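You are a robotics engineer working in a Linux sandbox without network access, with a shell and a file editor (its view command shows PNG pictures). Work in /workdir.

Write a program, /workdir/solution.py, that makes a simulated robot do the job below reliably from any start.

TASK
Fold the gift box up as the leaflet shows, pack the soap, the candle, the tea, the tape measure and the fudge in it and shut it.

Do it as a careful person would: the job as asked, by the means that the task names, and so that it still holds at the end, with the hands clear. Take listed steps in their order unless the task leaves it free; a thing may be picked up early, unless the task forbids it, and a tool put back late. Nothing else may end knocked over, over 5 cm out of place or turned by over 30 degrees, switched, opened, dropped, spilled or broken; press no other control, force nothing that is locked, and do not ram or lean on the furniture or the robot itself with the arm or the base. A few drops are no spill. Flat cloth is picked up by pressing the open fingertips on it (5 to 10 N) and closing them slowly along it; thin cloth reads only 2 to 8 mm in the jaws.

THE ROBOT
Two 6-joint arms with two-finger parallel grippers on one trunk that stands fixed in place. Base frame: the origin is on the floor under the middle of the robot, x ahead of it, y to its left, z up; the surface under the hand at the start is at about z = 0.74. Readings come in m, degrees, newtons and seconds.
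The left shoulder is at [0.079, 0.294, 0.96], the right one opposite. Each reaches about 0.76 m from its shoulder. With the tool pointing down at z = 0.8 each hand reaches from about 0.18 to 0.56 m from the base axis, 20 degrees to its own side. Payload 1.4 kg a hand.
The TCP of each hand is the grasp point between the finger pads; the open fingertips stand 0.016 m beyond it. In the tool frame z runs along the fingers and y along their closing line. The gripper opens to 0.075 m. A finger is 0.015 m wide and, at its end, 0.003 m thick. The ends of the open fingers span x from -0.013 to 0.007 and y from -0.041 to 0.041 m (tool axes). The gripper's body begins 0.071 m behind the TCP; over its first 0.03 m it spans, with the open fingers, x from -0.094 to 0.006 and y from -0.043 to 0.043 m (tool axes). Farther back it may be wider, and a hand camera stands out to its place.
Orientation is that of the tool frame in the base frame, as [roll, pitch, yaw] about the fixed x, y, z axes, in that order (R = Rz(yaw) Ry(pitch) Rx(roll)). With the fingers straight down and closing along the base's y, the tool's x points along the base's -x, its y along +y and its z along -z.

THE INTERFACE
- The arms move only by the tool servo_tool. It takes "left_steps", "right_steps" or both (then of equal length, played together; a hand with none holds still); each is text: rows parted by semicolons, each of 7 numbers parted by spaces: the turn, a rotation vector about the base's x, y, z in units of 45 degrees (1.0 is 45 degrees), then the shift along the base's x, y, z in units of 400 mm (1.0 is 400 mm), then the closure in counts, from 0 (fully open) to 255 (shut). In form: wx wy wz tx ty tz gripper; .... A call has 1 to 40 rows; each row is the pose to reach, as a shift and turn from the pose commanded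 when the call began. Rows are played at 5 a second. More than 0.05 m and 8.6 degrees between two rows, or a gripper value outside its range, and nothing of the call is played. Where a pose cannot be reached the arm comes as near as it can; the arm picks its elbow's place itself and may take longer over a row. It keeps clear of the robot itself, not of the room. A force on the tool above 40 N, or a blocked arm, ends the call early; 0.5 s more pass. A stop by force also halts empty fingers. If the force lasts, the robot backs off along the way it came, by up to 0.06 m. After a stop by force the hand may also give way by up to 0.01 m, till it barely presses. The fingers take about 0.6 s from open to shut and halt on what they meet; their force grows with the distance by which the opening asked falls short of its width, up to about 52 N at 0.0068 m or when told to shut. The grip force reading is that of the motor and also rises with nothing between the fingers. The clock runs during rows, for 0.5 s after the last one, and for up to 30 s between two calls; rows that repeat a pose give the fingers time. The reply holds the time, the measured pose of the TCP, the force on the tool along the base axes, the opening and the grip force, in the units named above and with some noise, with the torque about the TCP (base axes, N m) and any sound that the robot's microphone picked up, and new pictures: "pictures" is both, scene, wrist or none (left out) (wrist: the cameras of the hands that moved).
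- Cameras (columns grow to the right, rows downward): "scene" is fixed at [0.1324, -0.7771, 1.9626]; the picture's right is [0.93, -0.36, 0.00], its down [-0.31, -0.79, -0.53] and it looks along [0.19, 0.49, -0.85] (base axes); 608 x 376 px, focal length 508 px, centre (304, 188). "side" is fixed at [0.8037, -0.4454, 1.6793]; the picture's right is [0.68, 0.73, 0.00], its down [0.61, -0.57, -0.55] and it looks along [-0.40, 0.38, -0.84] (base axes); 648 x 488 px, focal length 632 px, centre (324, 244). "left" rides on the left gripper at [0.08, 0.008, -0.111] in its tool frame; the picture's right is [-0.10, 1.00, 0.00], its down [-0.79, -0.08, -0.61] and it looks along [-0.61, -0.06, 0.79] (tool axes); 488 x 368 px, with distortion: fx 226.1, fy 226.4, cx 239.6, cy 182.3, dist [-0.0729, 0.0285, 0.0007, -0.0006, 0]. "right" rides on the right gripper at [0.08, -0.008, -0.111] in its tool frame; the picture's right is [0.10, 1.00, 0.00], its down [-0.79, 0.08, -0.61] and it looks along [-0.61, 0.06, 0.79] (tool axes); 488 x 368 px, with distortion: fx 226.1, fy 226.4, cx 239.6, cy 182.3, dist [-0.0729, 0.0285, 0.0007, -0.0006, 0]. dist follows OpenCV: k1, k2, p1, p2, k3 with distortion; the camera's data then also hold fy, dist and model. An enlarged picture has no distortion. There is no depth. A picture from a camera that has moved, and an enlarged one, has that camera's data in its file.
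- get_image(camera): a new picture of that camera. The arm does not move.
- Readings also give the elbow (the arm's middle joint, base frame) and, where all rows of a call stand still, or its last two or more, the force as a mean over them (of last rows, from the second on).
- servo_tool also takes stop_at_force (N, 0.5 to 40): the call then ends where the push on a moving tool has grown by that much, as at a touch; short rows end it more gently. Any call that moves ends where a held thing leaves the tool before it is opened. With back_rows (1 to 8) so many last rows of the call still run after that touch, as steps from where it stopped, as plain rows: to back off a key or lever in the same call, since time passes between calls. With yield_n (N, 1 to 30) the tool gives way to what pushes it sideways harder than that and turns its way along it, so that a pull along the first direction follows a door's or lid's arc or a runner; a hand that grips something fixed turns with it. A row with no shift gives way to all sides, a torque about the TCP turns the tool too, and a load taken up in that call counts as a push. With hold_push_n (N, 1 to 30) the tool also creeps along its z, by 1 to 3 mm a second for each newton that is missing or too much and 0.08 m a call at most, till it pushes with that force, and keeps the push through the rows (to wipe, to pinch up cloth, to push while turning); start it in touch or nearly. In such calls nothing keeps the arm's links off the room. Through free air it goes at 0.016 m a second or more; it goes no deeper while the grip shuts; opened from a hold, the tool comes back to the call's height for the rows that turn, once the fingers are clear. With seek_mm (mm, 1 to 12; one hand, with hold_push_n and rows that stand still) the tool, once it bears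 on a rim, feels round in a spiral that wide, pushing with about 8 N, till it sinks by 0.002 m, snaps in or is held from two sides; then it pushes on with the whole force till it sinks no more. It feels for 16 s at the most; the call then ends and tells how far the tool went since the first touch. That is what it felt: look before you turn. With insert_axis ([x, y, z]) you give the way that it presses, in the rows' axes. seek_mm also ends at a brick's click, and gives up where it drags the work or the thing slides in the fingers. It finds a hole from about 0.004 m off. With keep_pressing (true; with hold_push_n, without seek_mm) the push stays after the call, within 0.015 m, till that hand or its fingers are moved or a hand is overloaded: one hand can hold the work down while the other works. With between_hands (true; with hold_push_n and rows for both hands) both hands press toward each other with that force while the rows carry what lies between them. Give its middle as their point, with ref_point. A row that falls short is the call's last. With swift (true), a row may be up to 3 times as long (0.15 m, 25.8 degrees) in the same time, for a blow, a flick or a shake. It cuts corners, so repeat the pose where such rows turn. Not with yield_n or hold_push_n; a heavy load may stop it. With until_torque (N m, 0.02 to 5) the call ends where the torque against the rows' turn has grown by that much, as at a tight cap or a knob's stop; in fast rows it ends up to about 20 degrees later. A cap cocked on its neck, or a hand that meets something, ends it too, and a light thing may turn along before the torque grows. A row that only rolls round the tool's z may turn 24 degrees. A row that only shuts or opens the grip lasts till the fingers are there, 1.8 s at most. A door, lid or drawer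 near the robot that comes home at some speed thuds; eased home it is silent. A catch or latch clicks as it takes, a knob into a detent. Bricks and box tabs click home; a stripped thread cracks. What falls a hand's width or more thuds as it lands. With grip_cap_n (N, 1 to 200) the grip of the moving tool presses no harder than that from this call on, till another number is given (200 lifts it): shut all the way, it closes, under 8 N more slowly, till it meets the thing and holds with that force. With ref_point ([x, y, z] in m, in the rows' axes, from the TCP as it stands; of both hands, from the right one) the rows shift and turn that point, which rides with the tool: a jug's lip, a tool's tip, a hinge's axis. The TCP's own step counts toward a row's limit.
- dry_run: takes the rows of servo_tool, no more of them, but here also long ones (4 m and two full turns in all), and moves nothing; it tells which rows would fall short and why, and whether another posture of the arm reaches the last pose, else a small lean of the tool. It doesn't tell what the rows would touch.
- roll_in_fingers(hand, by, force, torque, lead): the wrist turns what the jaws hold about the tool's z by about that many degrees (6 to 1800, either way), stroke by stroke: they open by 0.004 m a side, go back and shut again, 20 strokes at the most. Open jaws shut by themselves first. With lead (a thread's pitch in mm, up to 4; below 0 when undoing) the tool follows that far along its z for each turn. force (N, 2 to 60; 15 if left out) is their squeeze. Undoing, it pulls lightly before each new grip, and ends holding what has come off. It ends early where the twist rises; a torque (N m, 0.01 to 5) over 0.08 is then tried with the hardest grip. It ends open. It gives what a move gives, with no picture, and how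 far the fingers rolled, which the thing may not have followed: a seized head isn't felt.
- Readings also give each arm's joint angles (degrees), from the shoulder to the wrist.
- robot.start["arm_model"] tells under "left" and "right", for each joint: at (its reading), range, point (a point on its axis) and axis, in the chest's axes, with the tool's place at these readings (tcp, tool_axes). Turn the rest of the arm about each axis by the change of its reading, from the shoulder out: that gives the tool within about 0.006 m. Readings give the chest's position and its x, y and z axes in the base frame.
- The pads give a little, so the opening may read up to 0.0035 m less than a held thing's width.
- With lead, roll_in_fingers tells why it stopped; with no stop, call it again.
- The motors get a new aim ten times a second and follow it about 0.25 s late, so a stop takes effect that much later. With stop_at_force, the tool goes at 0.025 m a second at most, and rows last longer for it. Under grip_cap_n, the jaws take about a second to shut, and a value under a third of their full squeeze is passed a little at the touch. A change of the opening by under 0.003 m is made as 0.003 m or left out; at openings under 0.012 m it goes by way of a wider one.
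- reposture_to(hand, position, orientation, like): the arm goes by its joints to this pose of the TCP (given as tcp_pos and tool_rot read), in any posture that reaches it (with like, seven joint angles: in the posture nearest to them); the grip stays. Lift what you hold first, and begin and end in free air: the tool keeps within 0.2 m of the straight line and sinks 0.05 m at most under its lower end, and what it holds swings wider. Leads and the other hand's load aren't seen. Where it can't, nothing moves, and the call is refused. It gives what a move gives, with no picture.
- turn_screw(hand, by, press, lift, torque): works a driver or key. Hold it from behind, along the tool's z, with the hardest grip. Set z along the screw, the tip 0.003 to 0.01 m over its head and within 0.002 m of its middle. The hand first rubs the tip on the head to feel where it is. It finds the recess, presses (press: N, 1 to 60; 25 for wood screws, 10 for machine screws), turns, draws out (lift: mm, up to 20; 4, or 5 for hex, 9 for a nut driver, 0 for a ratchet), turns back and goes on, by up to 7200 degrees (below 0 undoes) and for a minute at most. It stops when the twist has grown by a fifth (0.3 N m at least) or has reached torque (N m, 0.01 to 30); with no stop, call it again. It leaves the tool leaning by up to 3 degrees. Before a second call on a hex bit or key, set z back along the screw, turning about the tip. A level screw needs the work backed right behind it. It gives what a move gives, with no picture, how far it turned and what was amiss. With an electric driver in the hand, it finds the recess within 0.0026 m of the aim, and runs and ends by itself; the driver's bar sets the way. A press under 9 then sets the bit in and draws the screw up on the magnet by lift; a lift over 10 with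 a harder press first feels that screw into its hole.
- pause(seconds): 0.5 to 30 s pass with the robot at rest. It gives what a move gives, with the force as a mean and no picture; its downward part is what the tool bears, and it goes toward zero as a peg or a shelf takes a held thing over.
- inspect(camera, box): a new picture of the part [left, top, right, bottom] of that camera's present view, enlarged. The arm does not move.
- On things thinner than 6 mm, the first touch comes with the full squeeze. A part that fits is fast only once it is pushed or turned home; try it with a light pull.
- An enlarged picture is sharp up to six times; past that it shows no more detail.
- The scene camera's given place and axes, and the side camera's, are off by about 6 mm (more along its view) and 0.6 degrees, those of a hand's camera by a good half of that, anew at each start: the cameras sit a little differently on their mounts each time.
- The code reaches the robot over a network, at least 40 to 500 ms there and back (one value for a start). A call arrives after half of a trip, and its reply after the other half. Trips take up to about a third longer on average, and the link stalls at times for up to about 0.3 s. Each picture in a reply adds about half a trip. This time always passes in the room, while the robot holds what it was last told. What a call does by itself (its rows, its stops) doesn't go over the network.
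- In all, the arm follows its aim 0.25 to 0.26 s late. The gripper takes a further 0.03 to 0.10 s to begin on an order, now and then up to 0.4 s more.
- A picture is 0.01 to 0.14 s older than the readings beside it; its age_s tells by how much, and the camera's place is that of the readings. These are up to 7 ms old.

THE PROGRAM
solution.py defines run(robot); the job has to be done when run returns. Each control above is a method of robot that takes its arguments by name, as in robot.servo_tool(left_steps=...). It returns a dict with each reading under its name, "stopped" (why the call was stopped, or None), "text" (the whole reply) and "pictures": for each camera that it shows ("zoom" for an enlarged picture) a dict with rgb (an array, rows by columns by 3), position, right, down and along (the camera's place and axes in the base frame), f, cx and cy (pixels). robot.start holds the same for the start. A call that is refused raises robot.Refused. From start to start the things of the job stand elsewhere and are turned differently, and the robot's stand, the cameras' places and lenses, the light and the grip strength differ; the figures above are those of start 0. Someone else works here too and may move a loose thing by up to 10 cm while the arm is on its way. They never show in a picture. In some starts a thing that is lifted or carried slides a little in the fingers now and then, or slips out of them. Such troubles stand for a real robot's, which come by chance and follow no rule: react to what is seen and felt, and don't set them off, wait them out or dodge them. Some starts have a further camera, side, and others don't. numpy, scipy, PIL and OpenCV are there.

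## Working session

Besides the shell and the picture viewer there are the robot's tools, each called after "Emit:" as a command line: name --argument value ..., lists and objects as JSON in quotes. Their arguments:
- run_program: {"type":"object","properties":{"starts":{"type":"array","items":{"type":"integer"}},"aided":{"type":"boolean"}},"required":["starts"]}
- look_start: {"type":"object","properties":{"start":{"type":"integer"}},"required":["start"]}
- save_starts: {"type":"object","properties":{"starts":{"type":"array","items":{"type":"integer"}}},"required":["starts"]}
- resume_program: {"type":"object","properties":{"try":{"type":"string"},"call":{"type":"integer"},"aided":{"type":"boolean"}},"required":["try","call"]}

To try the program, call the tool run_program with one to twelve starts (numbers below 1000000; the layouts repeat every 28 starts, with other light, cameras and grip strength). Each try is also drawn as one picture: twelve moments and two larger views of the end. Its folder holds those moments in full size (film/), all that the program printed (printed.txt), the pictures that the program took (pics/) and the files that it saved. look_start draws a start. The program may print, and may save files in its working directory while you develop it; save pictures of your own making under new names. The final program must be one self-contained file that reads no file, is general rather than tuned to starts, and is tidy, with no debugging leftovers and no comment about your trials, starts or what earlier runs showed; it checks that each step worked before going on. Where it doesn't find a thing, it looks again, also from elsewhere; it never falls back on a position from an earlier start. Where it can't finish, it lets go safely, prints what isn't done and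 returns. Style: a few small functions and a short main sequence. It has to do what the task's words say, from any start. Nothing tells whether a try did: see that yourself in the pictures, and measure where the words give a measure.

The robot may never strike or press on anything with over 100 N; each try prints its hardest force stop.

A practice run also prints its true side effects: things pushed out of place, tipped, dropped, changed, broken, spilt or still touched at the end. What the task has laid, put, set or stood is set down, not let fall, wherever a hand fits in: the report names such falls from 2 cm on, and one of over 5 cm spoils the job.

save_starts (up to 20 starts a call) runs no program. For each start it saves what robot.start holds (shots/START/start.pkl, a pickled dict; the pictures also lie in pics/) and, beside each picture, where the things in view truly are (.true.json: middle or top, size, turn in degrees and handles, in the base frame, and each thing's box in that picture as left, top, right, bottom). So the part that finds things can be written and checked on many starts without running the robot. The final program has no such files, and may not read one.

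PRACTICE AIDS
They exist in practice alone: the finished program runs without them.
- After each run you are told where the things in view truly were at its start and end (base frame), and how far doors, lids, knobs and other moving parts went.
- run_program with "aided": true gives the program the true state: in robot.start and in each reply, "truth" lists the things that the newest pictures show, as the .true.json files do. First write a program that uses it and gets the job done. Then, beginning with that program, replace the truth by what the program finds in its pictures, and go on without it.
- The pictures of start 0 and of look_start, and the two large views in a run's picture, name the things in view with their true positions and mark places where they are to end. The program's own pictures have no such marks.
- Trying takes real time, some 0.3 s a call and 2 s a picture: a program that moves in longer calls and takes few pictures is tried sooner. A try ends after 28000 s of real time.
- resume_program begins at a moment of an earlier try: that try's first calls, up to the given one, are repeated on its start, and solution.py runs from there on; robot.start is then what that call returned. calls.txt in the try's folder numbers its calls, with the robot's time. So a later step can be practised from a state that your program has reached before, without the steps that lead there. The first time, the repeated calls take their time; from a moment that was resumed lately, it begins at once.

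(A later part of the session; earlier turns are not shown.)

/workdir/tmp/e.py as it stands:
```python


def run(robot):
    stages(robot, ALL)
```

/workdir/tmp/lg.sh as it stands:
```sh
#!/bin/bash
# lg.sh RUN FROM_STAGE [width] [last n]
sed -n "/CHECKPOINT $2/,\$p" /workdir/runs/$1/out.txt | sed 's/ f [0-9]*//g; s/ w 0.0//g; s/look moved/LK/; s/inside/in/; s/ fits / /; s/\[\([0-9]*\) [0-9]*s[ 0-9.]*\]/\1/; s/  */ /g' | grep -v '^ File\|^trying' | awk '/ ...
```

View /workdir/runs/084_start2/sheet.png

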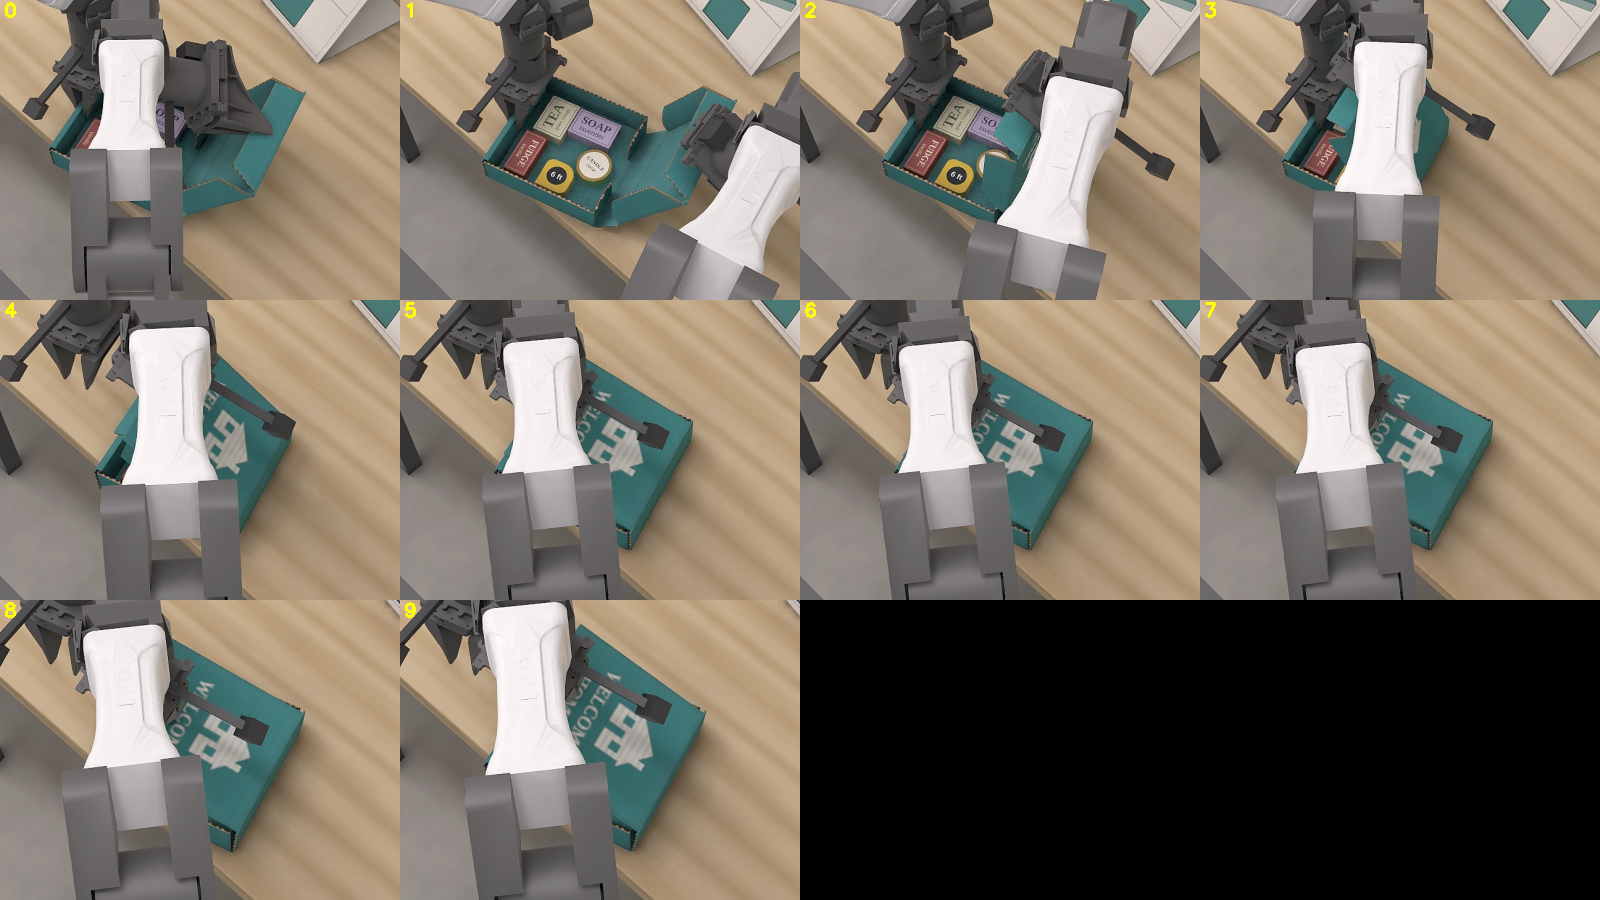

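```bash
cd /workdir; grep -n '^\[5[12][0-9] ' runs/084_start12/out.txt | sed 's/| r .*//' | sed -n '8,14p'; grep '^\[46[5-9] ' runs/084_start2/out.txt | sed 's/| r .*//'; echo; tmp/lg.sh 084_start8 sides 2000 | sed 's/ F [-0-9,]*//g' | cut -c1-420 | head -9; echo; tail -12 runs/084_start33/out.txt | cut -c1-200; cat dev/pack.py
```

```text
227:[519 1263s] rolling FW=88.4 IW=47.5 | l 8,-81,22 d 8,-0,-6 F -2,-1,5 w 30.1 f 2 
228:[520 1264s] rolling IW=54.7 | l 8,-83,21 d 8,-1,-3 F -1,-2,4 w 26.0 f 2 
230:[521 1266s] rolling IW=62.8 WT=96.4 | l 9,-85,20 d 0,0,0 F 0,1,4 w 20.9 f 8 
231:[522 1268s] rolling IW=69.0 WT=92.1 | l 8,-86,20 d 8,2,0 F 3,-5,4 w 19.4 f 36 
233:[526 1274s 0.6] look moved -2,-9,-0 fits 220/26 err -3,-8,-0.2 BOXWRONG IW=46.5(-37.1)! FW=50.3(+23.9)! RS=86.4(-0.6)
234:[527 1279s] pin at [(0, 0.025, 0)]: [0.808 0.038] IW=36.6 RFE=89.2
[465 1144s] rolling IW=55.2 | l 9,-80,13 d 9,1,-15 F 1,1,2 w 30.4 f 1 
[466 1146s] rolling IW=61.9 | l 9,-82,11 d 9,-0,-13 F 3,-1,2 w 24.9 f 3 
[467 1147s] rolling IW=63.0 | l 9,-82,11 d 9,2,-10 F -2,-1,5 w 24.2 f 11 
[468 1149s] rolling FW=90.0 IW=109.7 RS=88.6 WT=70.4 | l 9,-90,13 d 9,-2,-7 F 3,-4,-1 w 8.6 f 37 
[469 1151s] rolling IW=106.0 WT=74.3 | l 10,-89,6 d 10,-2,-11 F -2,-4,11 w 9.3 f 8 

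CHECKPOINT sides 236
spot [0.387 0.06 ] 164 score 11.8 (here -99.0)
lead 11/11 by left 88,50,30
 ;239 led LS=60.9 | l 79,-40,24 d 1,-1,-6 w 2.2
242 LK 0,-1,0 357/5 err -2,-2,-0.4
 ;243 pin at [(-0.03, 0.17, 0)]: [1.487 0.048]  ;249 holds RFE flip 1 BW=-1.1 LID=0.9 RS=90.9 | l 95,-130,21 d 0,1,-4 w 2.6 | r -27,169,4 d 3,-1,1 w 59.5 ;250 top BW=-0.1 LID=0.1 RFE=160.5 RS=90.1 | l 74,-48,20 d 2,-2,-5 w 2.6 | r -27,169,4 d 3,-1,1 w 59.5
254 LK 1,1,0 347/2 err -1,-1,-0.3 RFE=89.2(-3.0) RS=86.6(-1.0)
 ;257 holds LFE flip -1 LFE=6.1 LS=69.0 | l -91,-133,23 d -5,-1,-2 w 20.8 | r -27,169,4 d 3,-1,1 w 59.5 ;258 top BW=-1.5 LFE=143.5 LID=1.2 LS=87.3 | l -60,-54,25 d 12,-7,-0 w 5.8 | r -28,169,4 d 3,-0,1 w 59.5
262 LK 2,1,1 291/0 err -1,-1,-0.4 LFE=81.5(-1.5) LS=61.3(-0.9)

  sees 0.91
[149 314s] tea moved -2,2,-1 err 2,-3,-1 z 750
[153 323s] on top  | l 130,400,33 d 5,-1,6 F -4,-1,6 w 29.8 f 0
[154 326s] drawn  | l 37,401,15 d -7,-2,-12 F 5,1,0 w 29.8 f 0
  sees 0.79
[158 330s] tea moved -17,-80,1 err 0,-0,0 z 750
draw tea score 8.4 -76,25,0 0.016 52 -40
  sees 0.91
[161 335s] tea moved 0,0,-0 err 0,-1,-0 z 750
[165 344s] on top  | l 127,426,35 d 7,0,7 F -0,0,4 w 29.4 f 0
  NOTE 166 stopped in row 9 (left hand): LIMIT at 40 N  [-1.5, 0.0, 2.2] [-1.0, 0.1, 0.0]
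TROUBLE stopped in row 9 (left hand): the force on the tool passed its limit at 40 N (the readings are from after the stop); the commanded pose is now the measured one


# ---------------------------------------------------------------- moving the things

LOW_HOLD = .008


def grips(name, slants, skews=(0,), shifts=(0,)):
    """Fingertip poses in a thing's frame, across its narrow side, and how much each is worth less."""
    turn, slant, skew, back = (a.ravel() for a in np.meshgrid(np.arange(0, 360, THINGS[name].alike), slants, skews, shifts))
    G = spin('z', turn) @ shift(-back, 0, LOW_HOLD + abs(slant) * 1e-4) @ spin('z', skew) @ spin('y', -slant) @ DOWN
    return G, abs(slant) * .1 + abs(skew) * .2 + back * 200


def free_of_others(job, name, T, width):
    """Whether the fingers, open so wide, miss the other things."""
    P = apply(T, [(x, y * (width / 2 + .004), 0) for x in (-.015, .006) for y in (1, -1)])
    free = np.ones(T.shape[:-2], bool)
    for other, place in job.things.items():
        if other != name:
            free &= (abs(apply(inv(place), P)[..., :2]) > np.array([THINGS[other].length, THINGS[other].width]) / 2 + .002).any(-1).all(-1)
    return free


def picking(job, name, hand, G):
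    T = job.things[name] @ G
    return np.min([ease(job, hand, P, WIDE) for P in (T, T @ shift(z=-.08), shift(z=.06) @ T)], 0) - 10 * ~free_of_others(job, name, T, .07)


def plan_carry(job, name, places, worth, G, cost):
    """The best score, hand, grip and place to take a thing to."""
    found = []
    for hand in SIDE:
        pick = picking(job, name, hand, G)
        for k in np.flatnonzero(pick > 1):
            put = np.minimum(ease(job, hand, places @ G[k], .06), ease(job, hand, shift(z=.06) @ places @ G[k], .06))
            score = np.where(put > 3, np.minimum(np.minimum(put, pick[k]), 12) - cost[k] + worth, -99)
            found.append((score.max(), hand, G[k], places[score.argmax()]))
    return max(found, key=lambda f: f[0], default=(-99, None, None, None))


def reach_for(job, name, hand, G):
    """Bring the open hand over a thing and look. True if it lies about where the grip was planned for."""
    before = job.things[name]
    rest(job, OTHER[hand])
    travel(job, hand, before @ G @ shift(z=-.08), WIDE)
    return look_for(job, name, hand) and (apart(before, job.things[name]) < (.012, .17)).all()


def carry(job, name, hand, G, place, height):
    """Take a thing to a place, with the fingertips so high on the way. True if it was set down there."""
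    thing, arm, done = THINGS[name], job.arms[hand], False
    if not reach_for(job, name, hand, G):
        return False
    T = shift(z=floor_under(job, job.things[name])) @ job.things[name] @ G
    with contextlib.suppress(Slipped):
        job.move(hand, T @ shift(z=-.045), T, step=.012, hold=1)
        job.grip(hand, 0, 7, grip_cap_n=thing.squeeze)
        note(job, 'picked ' + name)
        if abs(job.opening(hand) - thing.width) < .01:
            x, _, z = (inv(T) @ arm.tip())[:3, 3]
            job.move(hand, shift(z=height) @ T, step=.015)
            T = place @ G @ shift(x, 0, z)
            travel(job, hand, shift(z=height) @ T, height=height)
            job.move(hand, shift(z=.026) @ T, step=.012)
            job.settle(hand); note(job, 'above')
            job.move(hand, T, step=.006, hold=1); note(job, 'down')
            job.things[name], done = planar(*place[:2, 3], heading(place)), True
    job.grip(hand, max(job.opening(hand), thing.width - .002) + .008, 4, grip_cap_n=200)
    out = arm.goal @ shift(z=-.025)
    job.move(hand, out, shift(z=max(0, .09 - out[2, 3])) @ out, step=.012)
    look_for(job, name, hand)
    return done


def draw_nearer(job, name):
    """Pull a thing that no grip reaches toward the robot, with one fingertip on the far part of its top, lest it tip."""
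    thing, centre = THINGS[name], job.things[name][:3, 3]
    hand = min(SIDE, key=lambda hand: norm(SHOULDER[hand] - centre))
    way = np.degrees(np.arctan2(*(centre - SHOULDER[hand])[1::-1]))
    pulls = apply(spin('z', way + np.arange(-45, 46, 15)), (-.08, 0, 0))
    others = np.vstack([apply(job.box, rim(job.angles))] + [apply(T, THINGS[other].outline()) for other, T in job.things.items() if other != name])
    gaps = norm((centre + pulls)[:, None] - others).min(-1) - thing.radius
    pull = pulls[np.argmax(gaps.clip(max=.01) - .5 * norm(centre + pulls - SHOULDER[hand]))]
    beyond, lean, roll = (a.ravel() for a in np.meshgrid(np.linspace(-.004, thing.width / 2 - .008, 4), np.arange(30, 63, 2), np.arange(-100, 101, 10)))
    T = pose(centre + (0, 0, HEIGHT) - np.outer(beyond, pull / norm(pull))) @ spin('z', way) @ spin('y', -lean) @ spin('z', roll) @ DOWN
    T, lean, beyond, roll = (a[abs(T[:, 2, 1]) < .64] for a in (T @ shift(y=.015 * np.sign(T[:, 2, 1])), lean, beyond, roll))  # else the finger's slippery back touches, not its pad
    bare = copy.copy(job)
    bare.things = {other: place for other, place in job.things.items() if other != name}
    score = np.min([ease(bare, hand, pose(d) @ T) for d in (np.zeros(3), pull, (0, 0, .04))], 0)
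    k = np.argmax(score.clip(max=4) - .05 * lean + 100 * beyond + RANDOM.uniform(0, job.mishaps, len(T))); T = T[k]
    log('draw', name, 'score %.1f' % score[k], I_(pull * 1000), beyond[k], lean[k], roll[k])
    if score.max() < 0:
        raise Trouble('the %s is out of reach' % name)
    if reach_for(job, name, hand, inv(job.things[name]) @ shift(z=.02) @ T):
        T = pose(job.things[name][:3, 3] - centre) @ T
        job.move(hand, shift(z=.03) @ T, shift(z=.01) @ T, step=.012, width=.03, hold=1)
        job.settle(hand)
        job.press(hand, T, down(4)); note(job, 'on top')
        job.move(hand, pose(pull) @ T, step=.006, push=down(4) + np.r_[25 * pull, 0, 0, 0]); note(job, 'drawn')
        job.things[name] = pose(pull) @ job.things[name]
        job.move(hand, shift(z=.04) @ job.arms[hand].goal, shift(z=.04) @ job.arms[hand].goal @ shift(z=-.04), step=.012)
        job.grip(hand, WIDE, 1)
        look_for(job, name, hand)
        job.mishaps = (job.mishaps + 1) * int(norm(job.things[name][:3, 3] - centre) < .015)


def parking(job, name):
    """Places at the table's ends, and what each is worth."""
    x, y, turn = (a.ravel() for a in np.meshgrid(job.edge + np.arange(.06, .34, .015), [.44, .47, .5, .53, .56], np.arange(-60, 300, 30)))
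    y = y * np.sign(job.things[name][1, 3])
    P = planar(x, y, turn)
    free = (off_leaflet(job, P[:, :3, 3]) > .1) & (y > job.ends[0] + .06) & (y < job.ends[1] - .06) & (np.hypot(x - .06, abs(y) - .3) < .53)
    free &= norm(P[:, None, :3, 3] - apply(job.box, rim(job.angles))).min(-1) > .06
    for other, place in job.things.items():
        if other != name:
            free &= norm(P[:, :2, 3] - place[:2, 3]) > .092
    way = np.degrees(np.arctan2(abs(y) - .3, x - .06)) * np.sign(y)
    return P[free], (60 * (abs(y) - .53) - 30 * (x - job.edge) - .05 * abs(wrap(turn - way, 180)))[free]


def clear_table(job):
    """Put the things at the table's ends, where they are in easy reach and out of the blank's way."""
    left = [name for name in THINGS if abs(job.things[name][1, 3]) < .485
            or max(picking(job, name, hand, grips(name, (0, 8, 16))[0]).max() for hand in SIDE) < 8]
    for _ in range(16):
        if not left:
            return look_at_box(job, job.front)
        left.sort(key=lambda name: -abs(job.things[name][1, 3]))
        for name in left:
            score, hand, G, place = plan_carry(job, name, *parking(job, name), *grips(name, (-10, 0, 10, 20, 30, 40, 48), (-25, 0, 25), (0, .012)))
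            if score > -50:
                log('park', name, hand, '%.1f' % score, I_(place[:2, 3] * 1000))
                if carry(job, name, hand, G, place, .045):
                    left.remove(name)
                break
        else:
            draw_nearer(job, left[0])
    raise Trouble('the things cannot be cleared away')


def packed(job, name):
    """Whether a thing lies in the box, clear of where the lid's wings and flap go."""
    P = apply(inv(job.box) @ job.things[name], THINGS[name].outline())
    return (abs(P[:, 0]) < .078).all() and (abs(P[:, 1] - .005) < .084).all()


def placings(job, name):
    """The ways to put a thing in its slot, held so that it can also be picked up."""
    x, y, turn, lean = THINGS[name].slot
    slot = shift(x, y, CARD) @ spin('z', turn) @ shift(z=.001 * (lean != 0) + LOW_HOLD) @ spin('x', lean) @ shift(z=-LOW_HOLD)
    ways = []
    for hand, slant in itertools.product(SIDE, (-8, 0, 8, 16, 24)):
        G, cost = grips(name, [slant])
        pick = picking(job, name, hand, G)
        for flip in (0, 180) * int(pick.max() > 3):
            T = slot @ spin('z', flip) @ G[0]
            ways.append(Way(hand, np.array([T, shift(z=.07) @ T]), .06, cost[0] + max(0, 10 - pick.max()), grip=G[pick.argmax()]))
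    return ways


def pack(job, name):
    for _ in range(5):
        way, = arrange(job, lambda: [placings(job, name)], lambda: [placings(job, other) for other in THINGS if not packed(job, other)])
        carry(job, name, way.hand, way.grip, way.poses(job.box)[0] @ inv(way.grip), .072)
        look_at_box(job, way.hand)
        T = inv(job.box) @ job.things[name]; log('placed', name, I_(T[:2, 3] * 1000), '%.0f' % heading(T), 'slot', THINGS[name].slot, packed(job, name))
        if (abs(T[:2, 3]) < .08).all():
            return
    raise Trouble('the %s is not in the box' % name)


def pack_all(job):
    for name in THINGS:
        pack(job, name)
```

```bash
cd /workdir; cat dev/sight.py
```

```text
# ---------------------------------------------------------------- fitting the box, and the robot's own errors, to pictures

NAMES = list(PANELS)
STAND, SCENE, BOX, ANGLES, WOBBLE = slice(0, 3), slice(27, 33), slice(33, 36), slice(36, 36 + len(NAMES)), slice(-6, None)
OFFSET = {'left': slice(3, 9), 'right': slice(15, 21)}
MOUNT = {'left': slice(9, 15), 'right': slice(21, 27)}
SPREAD = np.r_[.015, .02, .02, ([.02, .02, .02, .04, .04, .04] + [.003, .003, .006] + [.007] * 3) * 2, [.015] * 3, [.015] * 3,
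               .02, .02, 3, [.01] * len(NAMES), [.002] * 6]
RANGE = {'FW': 110, 'IW': 93, 'BW': 110, 'LID': 110}


def blank_map():
    """Which panel covers each half millimetre of the flat blank, counted from 1."""
    image = np.zeros((1400, 700), np.uint8)
    for k, name in enumerate(NAMES):
        cv2.fillPoly(image, [np.int32(np.round((np.array(PANELS[name][3]) + (175, 250)) * 2))], k + 1)
    return image


BLANK = blank_map()


def panel_at(P):
    i, j = (np.clip(np.round((P[..., k] + low) * 2000), 0, size - 1).astype(int) for k, low, size in ((1, .25, 1400), (0, .175, 700)))
    return BLANK[i, j].astype(int) - 1


def edge_marks(step=.005):
    """Points on the panels' edges: panel, place and direction in its frame, and whether the card is cut there."""
    marks = []
    for k, name in enumerate(NAMES):
        for a, b in zip(SHAPES[name], np.roll(SHAPES[name], -1, 0)):
            n, along = int(norm(b - a) / step), (b - a) / norm(b - a)
            for p in a + np.outer((np.arange(n) + .5) / max(n, 1), b - a):
                marks.append((k, p, along, panel_at(apply(HINGES[name], p + .001 * np.cross(along, (0, 0, 1)))) < 0))
    return [np.array(part) for part in zip(*marks)]


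MARK_PANEL, MARK_PLACE, MARK_ALONG, MARK_CUT = edge_marks()


def family(name):
    return [name] + [child for other in NAMES if PANELS[other][0] == name for child in family(other)]


def stand_pose(x):
    return shift(.3, 0, x[..., 0]) @ pose(R=rot('x', x[..., 1]) @ rot('y', x[..., 2])) @ shift(-.3, 0, -.74)


def panel_poses(x):
    angles = dict(zip(NAMES, np.moveaxis(x[..., ANGLES], -1, 0)))
    frames = folded({**angles, 'WT': angles['IW']})
    return planar(*np.moveaxis(x[..., BOX], -1, 0))[..., None, :, :] @ np.stack(np.broadcast_arrays(*frames.values()), -3)


class Sight:
    """A Kalman filter on the errors of the arms and cameras, the box's place and the angles of its creases."""

    def __init__(self, start):
        self.x, self.P = np.zeros(len(SPREAD)), np.diag(SPREAD ** 2)
        self.mounts = {hand: inv(fk(hand, joints(hand, start))) @ camera_pose(start['pictures'][hand]) for hand in SIDE}

    def loosen(self, part, spread):
        self.P[part, part] += np.diag(np.broadcast_to(spread, self.x[part].shape) ** 2)

    def camera(self, view, x=None):
        x = self.x if x is None else x
        if view.camera == 'scene':
            at = pose(view.given[:3, 3] - (0, 0, .74))
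            return at @ twist(x[..., SCENE] + x[..., WOBBLE] * (1, 1, 1, .3, .3, .3)) @ pose(R=view.given[:3, :3])
        q = view.q + x[..., OFFSET[view.camera]] + x[..., WOBBLE]
        return stand_pose(x) @ fk(view.camera, q) @ self.mounts[view.camera] @ twist(x[..., MOUNT[view.camera]])

    def edges(self, view, x, marks, face=None):
        """Where the marks show on the faces that look at the camera, the outward direction there, and which faces those are."""
        C, F = self.camera(view, x), panel_poses(x)
        if face is None:
            face = np.sign(((C[..., None, :3, 3] - F[..., :3, 3]) * F[..., :3, 2]).sum(-1))[..., MARK_PANEL[marks]]
        F = F[..., MARK_PANEL[marks], :3, :]
        P, along = F[..., 3] + face[..., None] * CARD / 2 * F[..., 2], 0
        for k in (0, 1):
            P, along = P + F[..., k] * MARK_PLACE[marks, k, None], along + F[..., k] * MARK_ALONG[marks, k, None]
        uv = view.project(C, P)
        way = view.project(C, P + .001 * along) - uv
        return uv, way[..., ::-1] * (-1, 1) * (face / (norm(way) + 1e-9))[..., None], face

    def first_hit(self, view, x, uv):
        """The panel that is seen at each pixel, or -1."""
        C, F = self.camera(view, x), panel_poses(x)
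        eye, rays = apply(inv(F), C[:3, 3])[:, None], view.rays(C, uv) @ F[:, :3, :3]
        depth = (np.sign(eye[..., 2]) * CARD / 2 - eye[..., 2]) / (rays[..., 2] + 1e-12)
        hits = panel_at(apply(np.array(list(HINGES.values())), eye + depth[..., None] * rays)) == np.arange(len(F))[:, None]
        return np.where((hits & (depth > 0)).any(0), np.where(hits & (depth > 0), depth, 9).argmin(0), -1)

    def in_view(self, view, x, without=()):
        """The marks where teal should be seen to end, and whether the table or only the card's cut edge lies beyond."""
        marks = np.flatnonzero(~np.isin(MARK_PANEL, [NAMES.index(name) for name in without]))
        uv, out, face = self.edges(view, x, marks)
        cut = ((self.edges(view, x, marks, -face)[0] - uv) * out).sum(-1) * MARK_CUT[marks]
        free = self.first_hit(view, x, uv + 3 * out) < 0
        keep = (self.first_hit(view, x, uv - 1.5 * out) == MARK_PANEL[marks]) & (free | (cut > 1.2))
        keep &= ((uv > 4) & (uv < view.size - 5)).all(-1)
        return marks[keep], free[keep]

    def absorb(self, view, without=()):
        """Move the estimate till the marks lie on the picture's edges. Counts for each panel the marks that fit and those belied."""
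        self.x[WOBBLE] = self.P[WOBBLE] = self.P[:, WOBBLE] = 0
        self.loosen(WOBBLE, SPREAD[WOBBLE])
        x, steps, known = self.x, np.sqrt(self.P.diagonal()) * 1e-3, np.linalg.inv(self.P)
        for shrink in (1, .7, .5, .3, .2, .1, .05, 0):
            marks, free = self.in_view(view, x, without)
            uv, out, face = self.edges(view, x, marks)
            H = ((self.edges(view, x + np.diag(steps), marks, face)[0] - uv) * out).sum(-1).T / steps
            reach = np.minimum(2 * np.sqrt((H @ self.P * H).sum(1)), 40) * shrink + 1.5
            miss, found = edge_near(view, uv, out, reach)
            step = 0 * x
            for _ in range(4):
                weight = found / (1.2 + reach / 1.5) ** 2 / (1 + ((miss - H @ step) / (.4 + reach / 4)) ** 2)
                P = np.linalg.inv(known + H.T * weight @ H)
                step = self.x - x + P @ (H.T @ (weight * (miss + H @ (x - self.x))))
            x = x + step
        self.x, self.P = x, P
        fits = found & (abs(miss - H @ step) < 1.3)
        belied = ~fits & ((sample(view.warm, uv - 3 * out) > .7) | (free & (sample(view.teal, uv + 3 * out) > .7)))
        view.x, view.fits, view.belied = x, marks[fits], marks[belied]
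        return np.array([np.bincount(MARK_PANEL[marks[which]], minlength=len(NAMES)) for which in (fits, belied)])

    def absorb_tips(self, views):
        """Learn how a hand's camera sits from where it shows the open fingertips."""
        def shown(x):
            return views[0].project(self.mounts[views[0].camera] @ twist(x[..., MOUNT[views[0].camera]]), [(.005, y, .016) for y in (-.0395, .0395)])
        image, uv = np.median([view.green for view in views], 0), shown(self.x)
        miss = ([tip_near(image, p) for p in uv] - uv).ravel()
        H = (shown(self.x + 1e-6 * np.eye(len(self.x))) - uv).reshape(-1, 4).T / 1e-6
        trust = np.linalg.inv(H @ self.P @ H.T + .16 * np.eye(4))
        log('  tips', miss, miss @ trust @ miss)
        if miss @ trust @ miss < 40:
            gain = self.P @ H.T @ trust
            self.x, self.P = self.x + gain @ miss, self.P - gain @ H @ self.P

    def scan(self, views, name):
        """Set a crease to the angle at which the most of the edges beyond it show."""
        k, marks = ANGLES.start + NAMES.index(name), np.flatnonzero(np.isin(MARK_PANEL, [NAMES.index(part) for part in family(name)]))
        angles = np.arange(-4, RANGE.get(name, 150), .5 if name in ('IW', 'BW', 'LID') else 1)
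        score = -4 * np.minimum(abs(angles - self.x[k]) / 25, 1)
        for view in views:
            X = np.tile(view.x, (len(angles), 1))
            X[:, ANGLES], X[:, k] = self.x[ANGLES], angles
            uv, out, _ = self.edges(view, X, marks)
            beyond = np.maximum(sample(view.warm, uv + out), sample(view.warm, uv + 2.5 * out))
            score += (sample(view.teal, uv - 2 * out) * beyond - sample(view.warm, uv - 2.5 * out)).sum(-1)
        self.x[k] = angles[score.argmax()]

    def expect(self, box, angles, slid):
        """Start from this guess at the box. What is known of the robot stays as it is."""
        self.x[BOX] = *box[:2, 3], heading(box)
        self.x[ANGLES] = [(angles['WT'] + angles['IW']) / 2 if name == 'IW' else angles[name] for name in NAMES]
        self.P = np.diag(SPREAD ** 2) * 1e-4
        self.loosen(BOX, (slid, slid, 250 * slid))
        self.loosen(ANGLES, [0 if name in ('base', 'WT') else 2 if name in RANGE else 4 for name in NAMES])

    def follow(self, views, turned):
        """Fit the box by the panels that were left alone, find the turned ones, and fit it all together. Counts marks as absorb does."""
        P = self.P.copy()
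        for view in views:
            self.absorb(view, [part for name in turned for part in family(name)])
        P[BOX, BOX] = np.diag([.003, .003, 1]) ** 2
        for _ in range(3):
            for name in turned:
                self.scan(views, name)
            self.P = P.copy()
            fits, belied = self.counts = sum(self.absorb(view) for view in views)
            turned = [name for name, good, bad in zip(NAMES, fits, belied) if bad > 4 + good / 3 and name not in ('base', 'WT')]
            if not turned:
                break
        return fits.sum(), belied.sum()


def edge_near(view, uv, out, reach):
    """How far outward of each point teal gives way to wood or a cut edge, and whether it does within reach."""
    s = np.arange(-np.ceil(1.5 * reach.max(initial=1)) - 5, np.ceil(1.5 * reach.max(initial=1)) + 5.1, .5)
    teal, yellow, green = np.moveaxis(sample(view.maps, uv[:, None] + s[:, None] * out[:, None]), -1, 0)

    def at(values, d):
        return values[:, 10 + d:len(s) - 10 + d]
    light = at(green, -4) + 10
    drop = (at(teal, -2) - at(teal, 2)) / light
    real = (at(teal, -4) > .3 * light) & (np.max([at(yellow, d) for d in (2, 4, 6, 9)], 0) > .1 * light) & (at(green, 10) > 0)
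    peak = real & (drop > .12) & (drop >= np.roll(drop, 1, 1)) & (drop >= np.roll(drop, -1, 1))
    s = s[10:-10]
    worth = np.where(peak & (abs(s) <= 1.5 * reach[:, None]), np.minimum(drop, .35) * np.exp(-(s / reach[:, None]) ** 2), 0)
    k, rows = worth.argmax(1).clip(1, len(s) - 2), np.arange(len(uv))
    a, b, c = (drop[rows, k + d] for d in (-1, 0, 1))
    return s[k] + .25 * np.clip((a - c) / np.minimum(a - 2 * b + c, -1e-6), -1, 1), worth.max(1, initial=0) > 0


def tip_near(image, uv):
    """The top of the dark wedge near a pixel."""
    X, Y = np.meshgrid(uv[0] + np.arange(-14, 14, .2), uv[1] + np.arange(-12, 20, .2))
    patch = sample(image, vec(X, Y))
    parts = cv2.connectedComponents(np.uint8(patch < (np.percentile(patch[-25:], 8) + np.median(patch[:50])) / 2))[1]
    finger = parts == parts[-1, patch[-1].argmin()]
    top = finger.any(1).argmax()
    return X[top:top + 10][finger[top:top + 10]].mean(), Y[top, 0]
```

```bash
cd /workdir; for d in runs/084_start*; do grep -h '!\|BOXWRONG' $d/out.txt | sed 's/look moved//; s/ [A-Z]*=[-0-9.]*([-+0-9.]*)\( \|$\)/ /g; s/ [A-Z]*=[-0-9.]*([-+0-9.]*)\( \|$\)/ /g' | sed "s/^/${d##*start} /" | cut -c1-130; done; tmp/lg.sh 084_start8 clear 200 | grep ' LK ' | head -12; ls tmp/*.py | tr '\n' ' '
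```

```text
0 [316 856s 0.6]  -1,1,-0 fits 371/16 err -1,-1,-0.4 RFE=-0.4(+13.4)! 
0 [397 1099s 0.5]  2,0,-0 fits 383/1 err 0,0,-0.4 LFE=91.0(-88.6)! 
1 [362 787s 0.4]  -2,1,-0 fits 337/11 err -1,1,-0.0 RFE=89.2(-90.8)! 
10 [225 578s 0.8]  -1,0,-0 fits 382/19 err -3,2,0.1 RFE=-25.1(+20.7)! RBE=-25.1(+170.1)!
10 [289 721s 0.4]  -1,-1,-0 fits 432/9 err -1,1,0.6 LS=41.7(+9.3)! 
10 [324 813s 0.6]  5,0,0 fits 404/8 err -1,2,0.0 RFE=-24.8(+3.1) LBE=-8.9(+10.3)!
10 [352 912s 0.6]  -1,-1,-0 fits 323/9 err -1,1,0.2 LFE=-8.7(+156.9)!
12 [177 372s 0.8]  9,2,1 fits 361/34 err -1,-0,0.6 LFE=-0.3(+91.3)!
12 [264 570s 0.5]  4,3,-0 fits 279/1 err 2,0,-0.1 LFE=-9.5(+105.4)!
12 [346 744s 0.4]  -1,-1,-0 fits 289/0 err 1,-0,0.5 LBE=-9.6(+73.1)!
12 [400 882s 0.5]  0,1,-0 fits 385/10 err -1,0,0.2 RLW=0.1(-8.4)! 
12 [408 905s 0.8]  -2,-1,-2 fits 473/18 err -4,1,0.4 RBE=-10.2(+93.2)! 
12 [441 1011s 0.4]  1,0,0 fits 417/16 err -1,5,0.4 LFE=90.8(-92.1)! 
12 [489 1168s 0.5]  -3,-3,-0 fits 302/0 err -1,-0,0.5 LBE=93.5(-76.2)! 
12 [526 1274s 0.6]  -2,-9,-0 fits 220/26 err -3,-8,-0.2 BOXWRONG IW=46.5(-37.1)! FW=50.3(+23.9)! 
12 [580 1392s 0.4]  0,1,0 fits 231/18 err -4,-1,0.1 IW=47.0(-11.2)! RBE=90.2(+4.1) 
2 [355 796s 0.8]  -1,-1,0 fits 273/22 err -1,-0,0.4 RBE=-13.7(+21.4)!
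2 [383 885s 0.9]  -0,3,-0 fits 359/64 err 1,2,0.1 LFE=91.5(-94.7)! 
2 [405 955s 0.4]  2,0,0 fits 239/0 err -1,-1,0.3 IW=-0.1(+4.2)! 
2 [431 1034s 0.8]  1,-2,0 fits 232/22 err -0,-1,-0.1 LBE=93.1(-88.4)! 
2 [475 1160s 0.4]  -1,0,-0 fits 216/3 err -2,1,0.2 IW=89.5(+3.0)! 
2 [547 1334s 0.7]  4,1,0 fits 356/5 err -1,1,-0.1 IW=89.6(+3.2)!
2 [592 1436s 0.8]  -0,2,0 fits 296/49 err -3,1,-0.1 RLW=62.2(+87.6)! LF=0.3(-7.7)! 
3 [161 393s 0.9]  4,2,0 fits 337/61 err 0,0,0.8 LS=61.8(+51.8)!
3 [236 588s 0.9]  5,1,-1 fits 408/20 err 4,2,0.3 LS=85.2(+63.5)! 
3 [261 650s 0.4]  -1,0,-0 fits 409/3 err 0,-0,0.3 LFE=-8.6(+42.6)!
3 [272 679s 0.6]  1,-0,0 fits 414/3 err -0,-1,0.4 LFE=-8.6(+43.7)!
3 [286 714s 0.5]  0,0,0 fits 406/3 err 0,-1,0.4 LFE=-8.6(+44.5)!
3 [300 748s 0.6]  -0,0,0 fits 400/4 err 0,-0,0.4 LFE=-8.6(+44.0)!
3 [314 783s 0.6]  -0,0,0 fits 405/6 err -0,-0,0.4 LFE=-8.6(+43.8)! 
3 [323 800s 0.6]  0,1,0 fits 385/6 err 1,1,0.4 LFE=-8.6(+45.2)!
3 [335 823s 0.6]  -2,0,-0 fits 397/6 err -0,0,0.3 LFE=-8.6(+45.1)!
3 [349 856s 0.6]  -4,-0,-1 fits 397/5 err 1,-0,0.7 LFE=-8.6(+44.1)!
3 [367 918s 0.4]  -0,0,-0 fits 430/11 err -1,1,0.5 RFE=90.1(-91.7)!
3 [398 1014s 0.4]  0,0,-0 fits 319/10 err 1,4,0.3 LFE=90.6(-90.7)! 
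4 [230 542s 0.6]  0,1,-0 fits 308/5 err 1,-2,0.4 RBE=-15.4(+22.0)!
4 [325 764s 0.6]  4,3,0 fits 364/5 err 2,-0,-0.3 LFE=-6.7(+97.7)!
4 [336 790s 0.6]  7,3,1 fits 376/1 err 2,-0,0.2 LFE=-14.3(+104.3)!
4 [354 846s 0.4]  -0,1,-0 fits 387/12 err -0,1,-0.1 RFE=89.7(-90.9)! 
4 [383 948s 0.9]  -0,4,-0 fits 425/14 err 2,1,0.0 LFE=91.8(-93.7)! 
6 [211 485s 0.4]  -1,0,0 fits 243/3 err 2,0,-0.3 RBE=-11.0(+6.1)! 
6 [307 690s 1.5]  1,-0,0 fits 160/4 err 0,2,-0.7 LF=0.3(-6.1)!
7 [323 734s 0.4]  -3,0,-0 fits 442/6 err -1,-1,0.5 RS=35.5(-8.9)!
7 [373 849s 0.7]  -22,-0,-3 fits 331/20 err 1,-3,1.0 FW=0.5(-4.3) IW=-0.1(+3.1)! 
7 [423 986s 0.8]  -8,-6,0 fits 299/18 err -4,-3,0.5 LBE=-14.4(+41.0)!
7 [435 1024s 0.8]  2,4,-0 fits 332/10 err -2,1,0.5 RFE=91.5(-34.5)! LBE=-14.4(+100.3)! 
8 [163 366s 0.4]  -1,0,-0 fits 345/2 err -1,-0,-0.5 RBE=-8.3(+7.6)!
9 [199 427s 0.8]  -3,1,-0 fits 373/38 err -3,-0,-1.2 LS=3.6(-8.6)! RS=72.4(+22.0)!
9 [213 460s 0.4]  6,-2,0 fits 396/3 err -2,-1,-0.9 LS=5.5(-7.0)! 
9 [224 487s 0.4]  1,1,0 fits 356/23 err -1,-1,-0.5 LS=14.9(-8.9)! 
9 [235 514s 0.4]  2,1,0 fits 346/12 err -2,-1,-0.3 LS=26.1(-13.5)! 
9 [246 541s 0.4]  1,0,0 fits 342/13 err -2,-0,-1.0 LS=35.6(-21.3)! 
9 [350 806s 0.4]  -2,2,0 fits 341/1 err 1,0,-0.1 LFE=91.4(-88.9)! 
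105 LK -3,-2,-0 422/0 err -1,-2,-0.3 RS=11.7(+2.0)
119 LK -0,0,0 400/1 err -1,-2,-0.3 RS=25.1(+1.8)
130 LK 1,0,0 400/1 err -1,-2,-0.3 RS=33.9(+1.7)
141 LK -0,1,-0 373/2 err -1,-1,-0.3 RS=63.0(-1.1)
152 LK 1,1,-0 351/0 err -1,-0,-0.3 RS=74.4(-1.2) RFE=-0.1(+0.8) RBE=-0.1(+0.2)
163 LK -1,0,-0 345/2 err -1,-0,-0.5 RS=82.5(-1.4) RFE=-8.2(+2.7) RBE=-8.3(+7.6)!
169 LK 0,4,-1 457/6 err -2,-2,-0.4
180 LK 0,0,-0 381/0 err -1,-1,-0.0 RS=86.3(-0.7) RFE=-11.5(+0.2) RBE=-11.7(-0.1)
189 LK 4,2,0 444/4 err -1,-0,-0.6 LS=1.2(+0.2)
200 LK 7,0,1 441/1 err -1,-2,-0.6 LS=10.8(+0.9)
211 LK -0,0,-0 417/2 err -2,-2,-0.6 LS=28.3(+0.7)
222 LK 6,2,1 394/3 err -1,-1,-1.0 LS=37.5(+1.0)
tmp/a.py tmp/blk.py tmp/c1.py tmp/cal.py tmp/cal2.py tmp/d1.py tmp/d5.py tmp/dl.py tmp/dry.py tmp/dry2.py tmp/dry3.py tmp/dry4.py tmp/e.py tmp/e_all.py tmp/e_main.py tmp/e_pinch.py tmp/e_pinch2.py tmp/ed.py tmp/far.py tmp/fr.py tmp/geo.py tmp/kin0.py tmp/lay.py tmp/lay2.py tmp/lib.py tmp/map.py tmp/map2.py tmp/occ.py tmp/ortho.py tmp/ortho2.py tmp/p.py tmp/p1.py tmp/sim.py tmp/smoke.py tmp/st.py tmp/t.py tmp/t1.py tmp/t2.py tmp/t3.py tmp/t4.py tmp/t5.py tmp/t6.py tmp/v1.py tmp/v2.py tmp/v3.py tmp/vl.py 
```

```bash
cd /workdir; cat dev/view.py; wc -l tmp/v?.py tmp/vl.py; cat tmp/vl.py; cat tmp/v3.py; ls -la runs/084_start2/views.pkl runs/07[45]*/views.pkl | head -30
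```

```text
# ---------------------------------------------------------------- pictures


def white_balance(rgb):
    """Gains that make the table's wood come out grey."""
    smooth = cv2.blur(rgb.astype(np.float32), (7, 7)) + 1
    ratio = (smooth / smooth[..., 1:2]).reshape(-1, 3)
    wood = (ratio[:, 2] < .82 * np.percentile(ratio[:, 2], 85)) & (smooth[..., 1].ravel() > 50)
    return 1 / np.median(ratio[wood], 0)


def ramp(value, low, high):
    return np.clip((value - low) / (high - low), 0, 1)


def camera_pose(picture):
    return pose(picture['position'], Rotation.from_matrix(np.transpose([picture[k] for k in ('right', 'down', 'along')])).as_matrix())


class View:
    """A picture with its colours sorted: how teal, how wood-coloured and how bright each pixel is."""

    def __init__(self, camera, picture, gains, q=None):
        self.camera, self.q, self.given, self.size = camera, q, camera_pose(picture), np.array(picture['rgb'].shape[1::-1])
        self.lens = np.array([[picture['f'], 0, picture['cx']], [0, picture.get('fy', picture['f']), picture['cy']], [0, 0, 1]])
        self.dist = np.array(picture.get('dist', np.zeros(5)), float)
        self.rgb = cv2.GaussianBlur(picture['rgb'].astype(np.float32) * gains, (0, 0), .7) + 2
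        r, g, b = cv2.split(self.rgb)
        self.redness, self.blueness, self.green = np.log(r / g), np.log(b / g), g
        self.maps = cv2.merge([g - r, 1.38 * g - b, g])
        self.teal = ramp((g - r) / (g + 10), .25, .4)
        self.warm = ramp((1.38 * g - b) / (g + 60), .08, .16)

    def like(self, redness, blueness, red_spread, blue_spread):
        return ramp(np.hypot((self.redness - redness) / red_spread, (self.blueness - blueness) / blue_spread), 1.2, .8).astype(np.float32)

    def showing(self, thing):
        """How much each pixel has the colour of a thing's top."""
        wood = self.green[self.like(0, 0, .1, .13) > .5]
        bright = ramp(self.green / np.median(wood), thing.bright - .25, thing.bright) if len(wood) else 1
        return cv2.GaussianBlur(cv2.morphologyEx(self.like(*thing.colour) * bright, cv2.MORPH_CLOSE, np.ones((3, 3))), (0, 0), .8)

    def project(self, C, P):
        x, y, z = np.moveaxis(apply(inv(C), P), -1, 0)
        x, y = (np.where(z > .02, v / np.maximum(z, .02), 9).clip(-9, 9) for v in (x, y))
        k1, k2, p1, p2, _ = self.dist
        r = np.minimum(x * x + y * y, 2.5)
        k = 1 + r * (k1 + r * k2)
        return vec(x * k + 2 * p1 * x * y + p2 * (r + 2 * x * x), y * k + 2 * p2 * x * y + p1 * (r + 2 * y * y)) * self.lens.diagonal()[:2] + self.lens[:2, 2]

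    def rays(self, C, uv):
        xy = cv2.undistortPoints(np.float64(uv).reshape(-1, 1, 2), self.lens, self.dist)[:, 0]
        return np.c_[xy, np.ones(len(xy))] @ C[:3, :3].T


def sample(image, uv):
    """The image's values at these pixel positions; 0 outside it."""
    flat = np.zeros((1 + uv[..., 0].size // 1024, 1024, 2), np.float32)
    flat.reshape(-1, 2)[:uv[..., 0].size] = uv.reshape(-1, 2)
    values = cv2.remap(image, flat, None, cv2.INTER_LINEAR)
    return values.reshape((-1,) + image.shape[2:])[:uv[..., 0].size].reshape(uv.shape[:-1] + image.shape[2:])
  25 tmp/v1.py
  28 tmp/v2.py
  29 tmp/v3.py
  22 tmp/vl.py
  22 tmp/vl.py
 126 total
import sys, pickle, time, glob
_src = ''.join(open('/workdir/' + p).read() for p in open('/workdir/parts.txt').read().split() if p != 'tmp/e.py').replace("open('out.txt', 'w')", "sys.stdout")
exec(compile(_src, 'solution', 'exec'))
def load(run):
    out=[]
    with open(glob.glob('/workdir/runs/%s*/views.pkl'%run)[0],'rb') as f:
        while True:
            try: d=pickle.load(f)
            except EOFError: return out
            out.append(d)
def mkview(d): return View(d['camera'],dict(d['shot'],rgb=cv2.imdecode(d['png'],1)),d['gains'],d['q'])
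def mksight(d):
    S=Sight.__new__(Sight); S.x,S.P,S.mounts=d['x'].copy(),d['P'].copy(),d['mounts']; return S
def draw(sight, view, x=None, k=2, size=(780,588)):
    x=view.x if x is None else x
    im=cv2.resize(np.clip(255*(view.rgb*(1.2,1,.73)/220).clip(0,1)**.8,0,255).astype(np.uint8),None,fx=k,fy=k,interpolation=cv2.INTER_CUBIC)
    m,_=sight.in_view(view,x); uv=sight.edges(view,x,m)[0]
    fits,bad=getattr(view,'fits',()),getattr(view,'belied',())
    for i,p in zip(m,uv): cv2.circle(im,tuple(int(round(v)) for v in ((p+.5)*k-.5)*8),12,(0,255,0) if i in fits else (255,0,0) if i in bad else (255,255,0),-1,cv2.LINE_AA,3)
    return cv2.resize(im,size,interpolation=cv2.INTER_AREA)
def sheet(ims,n=2,name='m'):
    ims=ims+[0*ims[0]]*(-len(ims)%n); cv2.imwrite('/workdir/tmp/%s.png'%name,np.vstack([np.hstack(ims[i:i+n]) for i in range(0,len(ims),n)])[...,::-1])
import sys; sys.path.insert(0,'tmp')
from v1 import *
for f in ('things','find'): exec(open(f'/workdir/dev/{f}.py').read())
ims=[]
for s in range(28,36):
    st,V=pickle.load(open(f'runs/065_start{s}/survey.pkl','rb'))
    p=V[3][0]['pictures']['scene']; t0=time.time()
    S=Sight(st); sv=View('scene',p,white_balance(p['rgb']))
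    S.x[BOX]=(.45,0,0); S.x[BOX],sc=search_box(S,sv,(.3,.4,180))
    views=[View(h,V[k][0]['pictures'][h],white_balance(V[1][0]['pictures'][h]['rgb']),V[k][1][h]) for k in (1,0,2) for h in SIDE]
    for v in [sv]+views[:4]:
        S.x,S.P,_,_=S.refine(v); S.x[WOBBLE]=0; S.P[WOBBLE]=0; S.P[:,WOBBLE]=0; S.P[WOBBLE,WOBBLE]=np.diag(SPREAD[WOBBLE]**2)
    tb=[t for t in st['truth'] if t['name']=='gift box'][0]; D=planar(*S.x[BOX])@inv(planar(*tb['centre'][:2],tb['yaw']))
    t1=time.time(); edge,ends=find_table(S,views); L,fit=find_leaflet(S,views[:4],edge); t2=time.time()
    print(s,'box %.2f edge %.3f'%(sc,edge),np.array(ends),'leaflet',L[:2,3],'%.0f %.2f'%(heading(L),fit),'%.1f %.1f'%(t1-t0,t2-t1))
    allowed=lambda P:(P[:,0]>edge-.02)&(P[:,0]<edge+.7)&(P[:,1]>ends[0]-.02)&(P[:,1]<ends[1]+.02)
    for t in st['truth']:
        if t['name'].startswith('gift'): continue
        T=D@planar(*t['centre'][:2],t['yaw']); out=[]; t0=time.time()
        for v in [sv]+views:
            F,fit=search_thing(S,v,t['name'],allowed); E=inv(T)@F
            out.append('%.2f(%3.0f,%3.0f)'%(fit,norm(E[:2,3])*1000,wrap(heading(E),THINGS[t['name']].alike)) if fit>0.05 else '      -      ')
        print('   %-6s'%t['name'][:6],*out,'%.1fs'%(time.time()-t0))
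    X,Y=np.meshgrid(np.arange(1.1,.1,-.003),np.arange(.8,-.8,-.003),indexing='ij')
    im=np.uint8(128+40*on_table(S,views,vec(X,Y,0)).clip(-3,3))[...,None].repeat(3,2).copy()
    px=lambda p:(int((.8-p[1])/.003),int((1.1-p[0])/.003))
    cv2.line(im,px((edge,ends[0])),px((edge,ends[1])),(255,0,0)); [cv2.line(im,px((edge,e)),px((edge+.3,e)),(255,0,0)) for e in ends]
    cv2.line(im,px(apply(L,(.21,0,0))),px(apply(L,(-.21,0,0))),(0,200,0),2); ims.append(im)
ims.append(0*ims[0]); cv2.imwrite('tmp/m.png',np.vstack([np.hstack(ims[i:i+3]) for i in (0,3,6)])[...,::-1])
-rw-r--r-- 1 agent agent  2363730 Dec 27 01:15 runs/074_start0/views.pkl
-rw-r--r-- 1 agent agent 24554515 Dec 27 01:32 runs/074_start1/views.pkl
-rw-r--r-- 1 agent agent  3924789 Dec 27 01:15 runs/074_start10/views.pkl
-rw-r--r-- 1 agent agent 23016452 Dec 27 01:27 runs/074_start12/views.pkl
-rw-r--r-- 1 agent agent 18673688 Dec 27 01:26 runs/074_start2/views.pkl
-rw-r--r-- 1 agent agent 21697801 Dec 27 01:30 runs/074_start3/views.pkl
-rw-r--r-- 1 agent agent 19326430 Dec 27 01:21 runs/074_start5/views.pkl
-rw-r--r-- 1 agent agent  6013096 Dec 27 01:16 runs/074_start7/views.pkl
-rw-r--r-- 1 agent agent 23502948 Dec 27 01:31 runs/074_start8/views.pkl
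-rw-r--r-- 1 agent agent 22928348 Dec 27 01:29 runs/074_start9/views.pkl
-rw-r--r-- 1 agent agent 45520204 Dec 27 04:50 runs/084_start2/views.pkl
```

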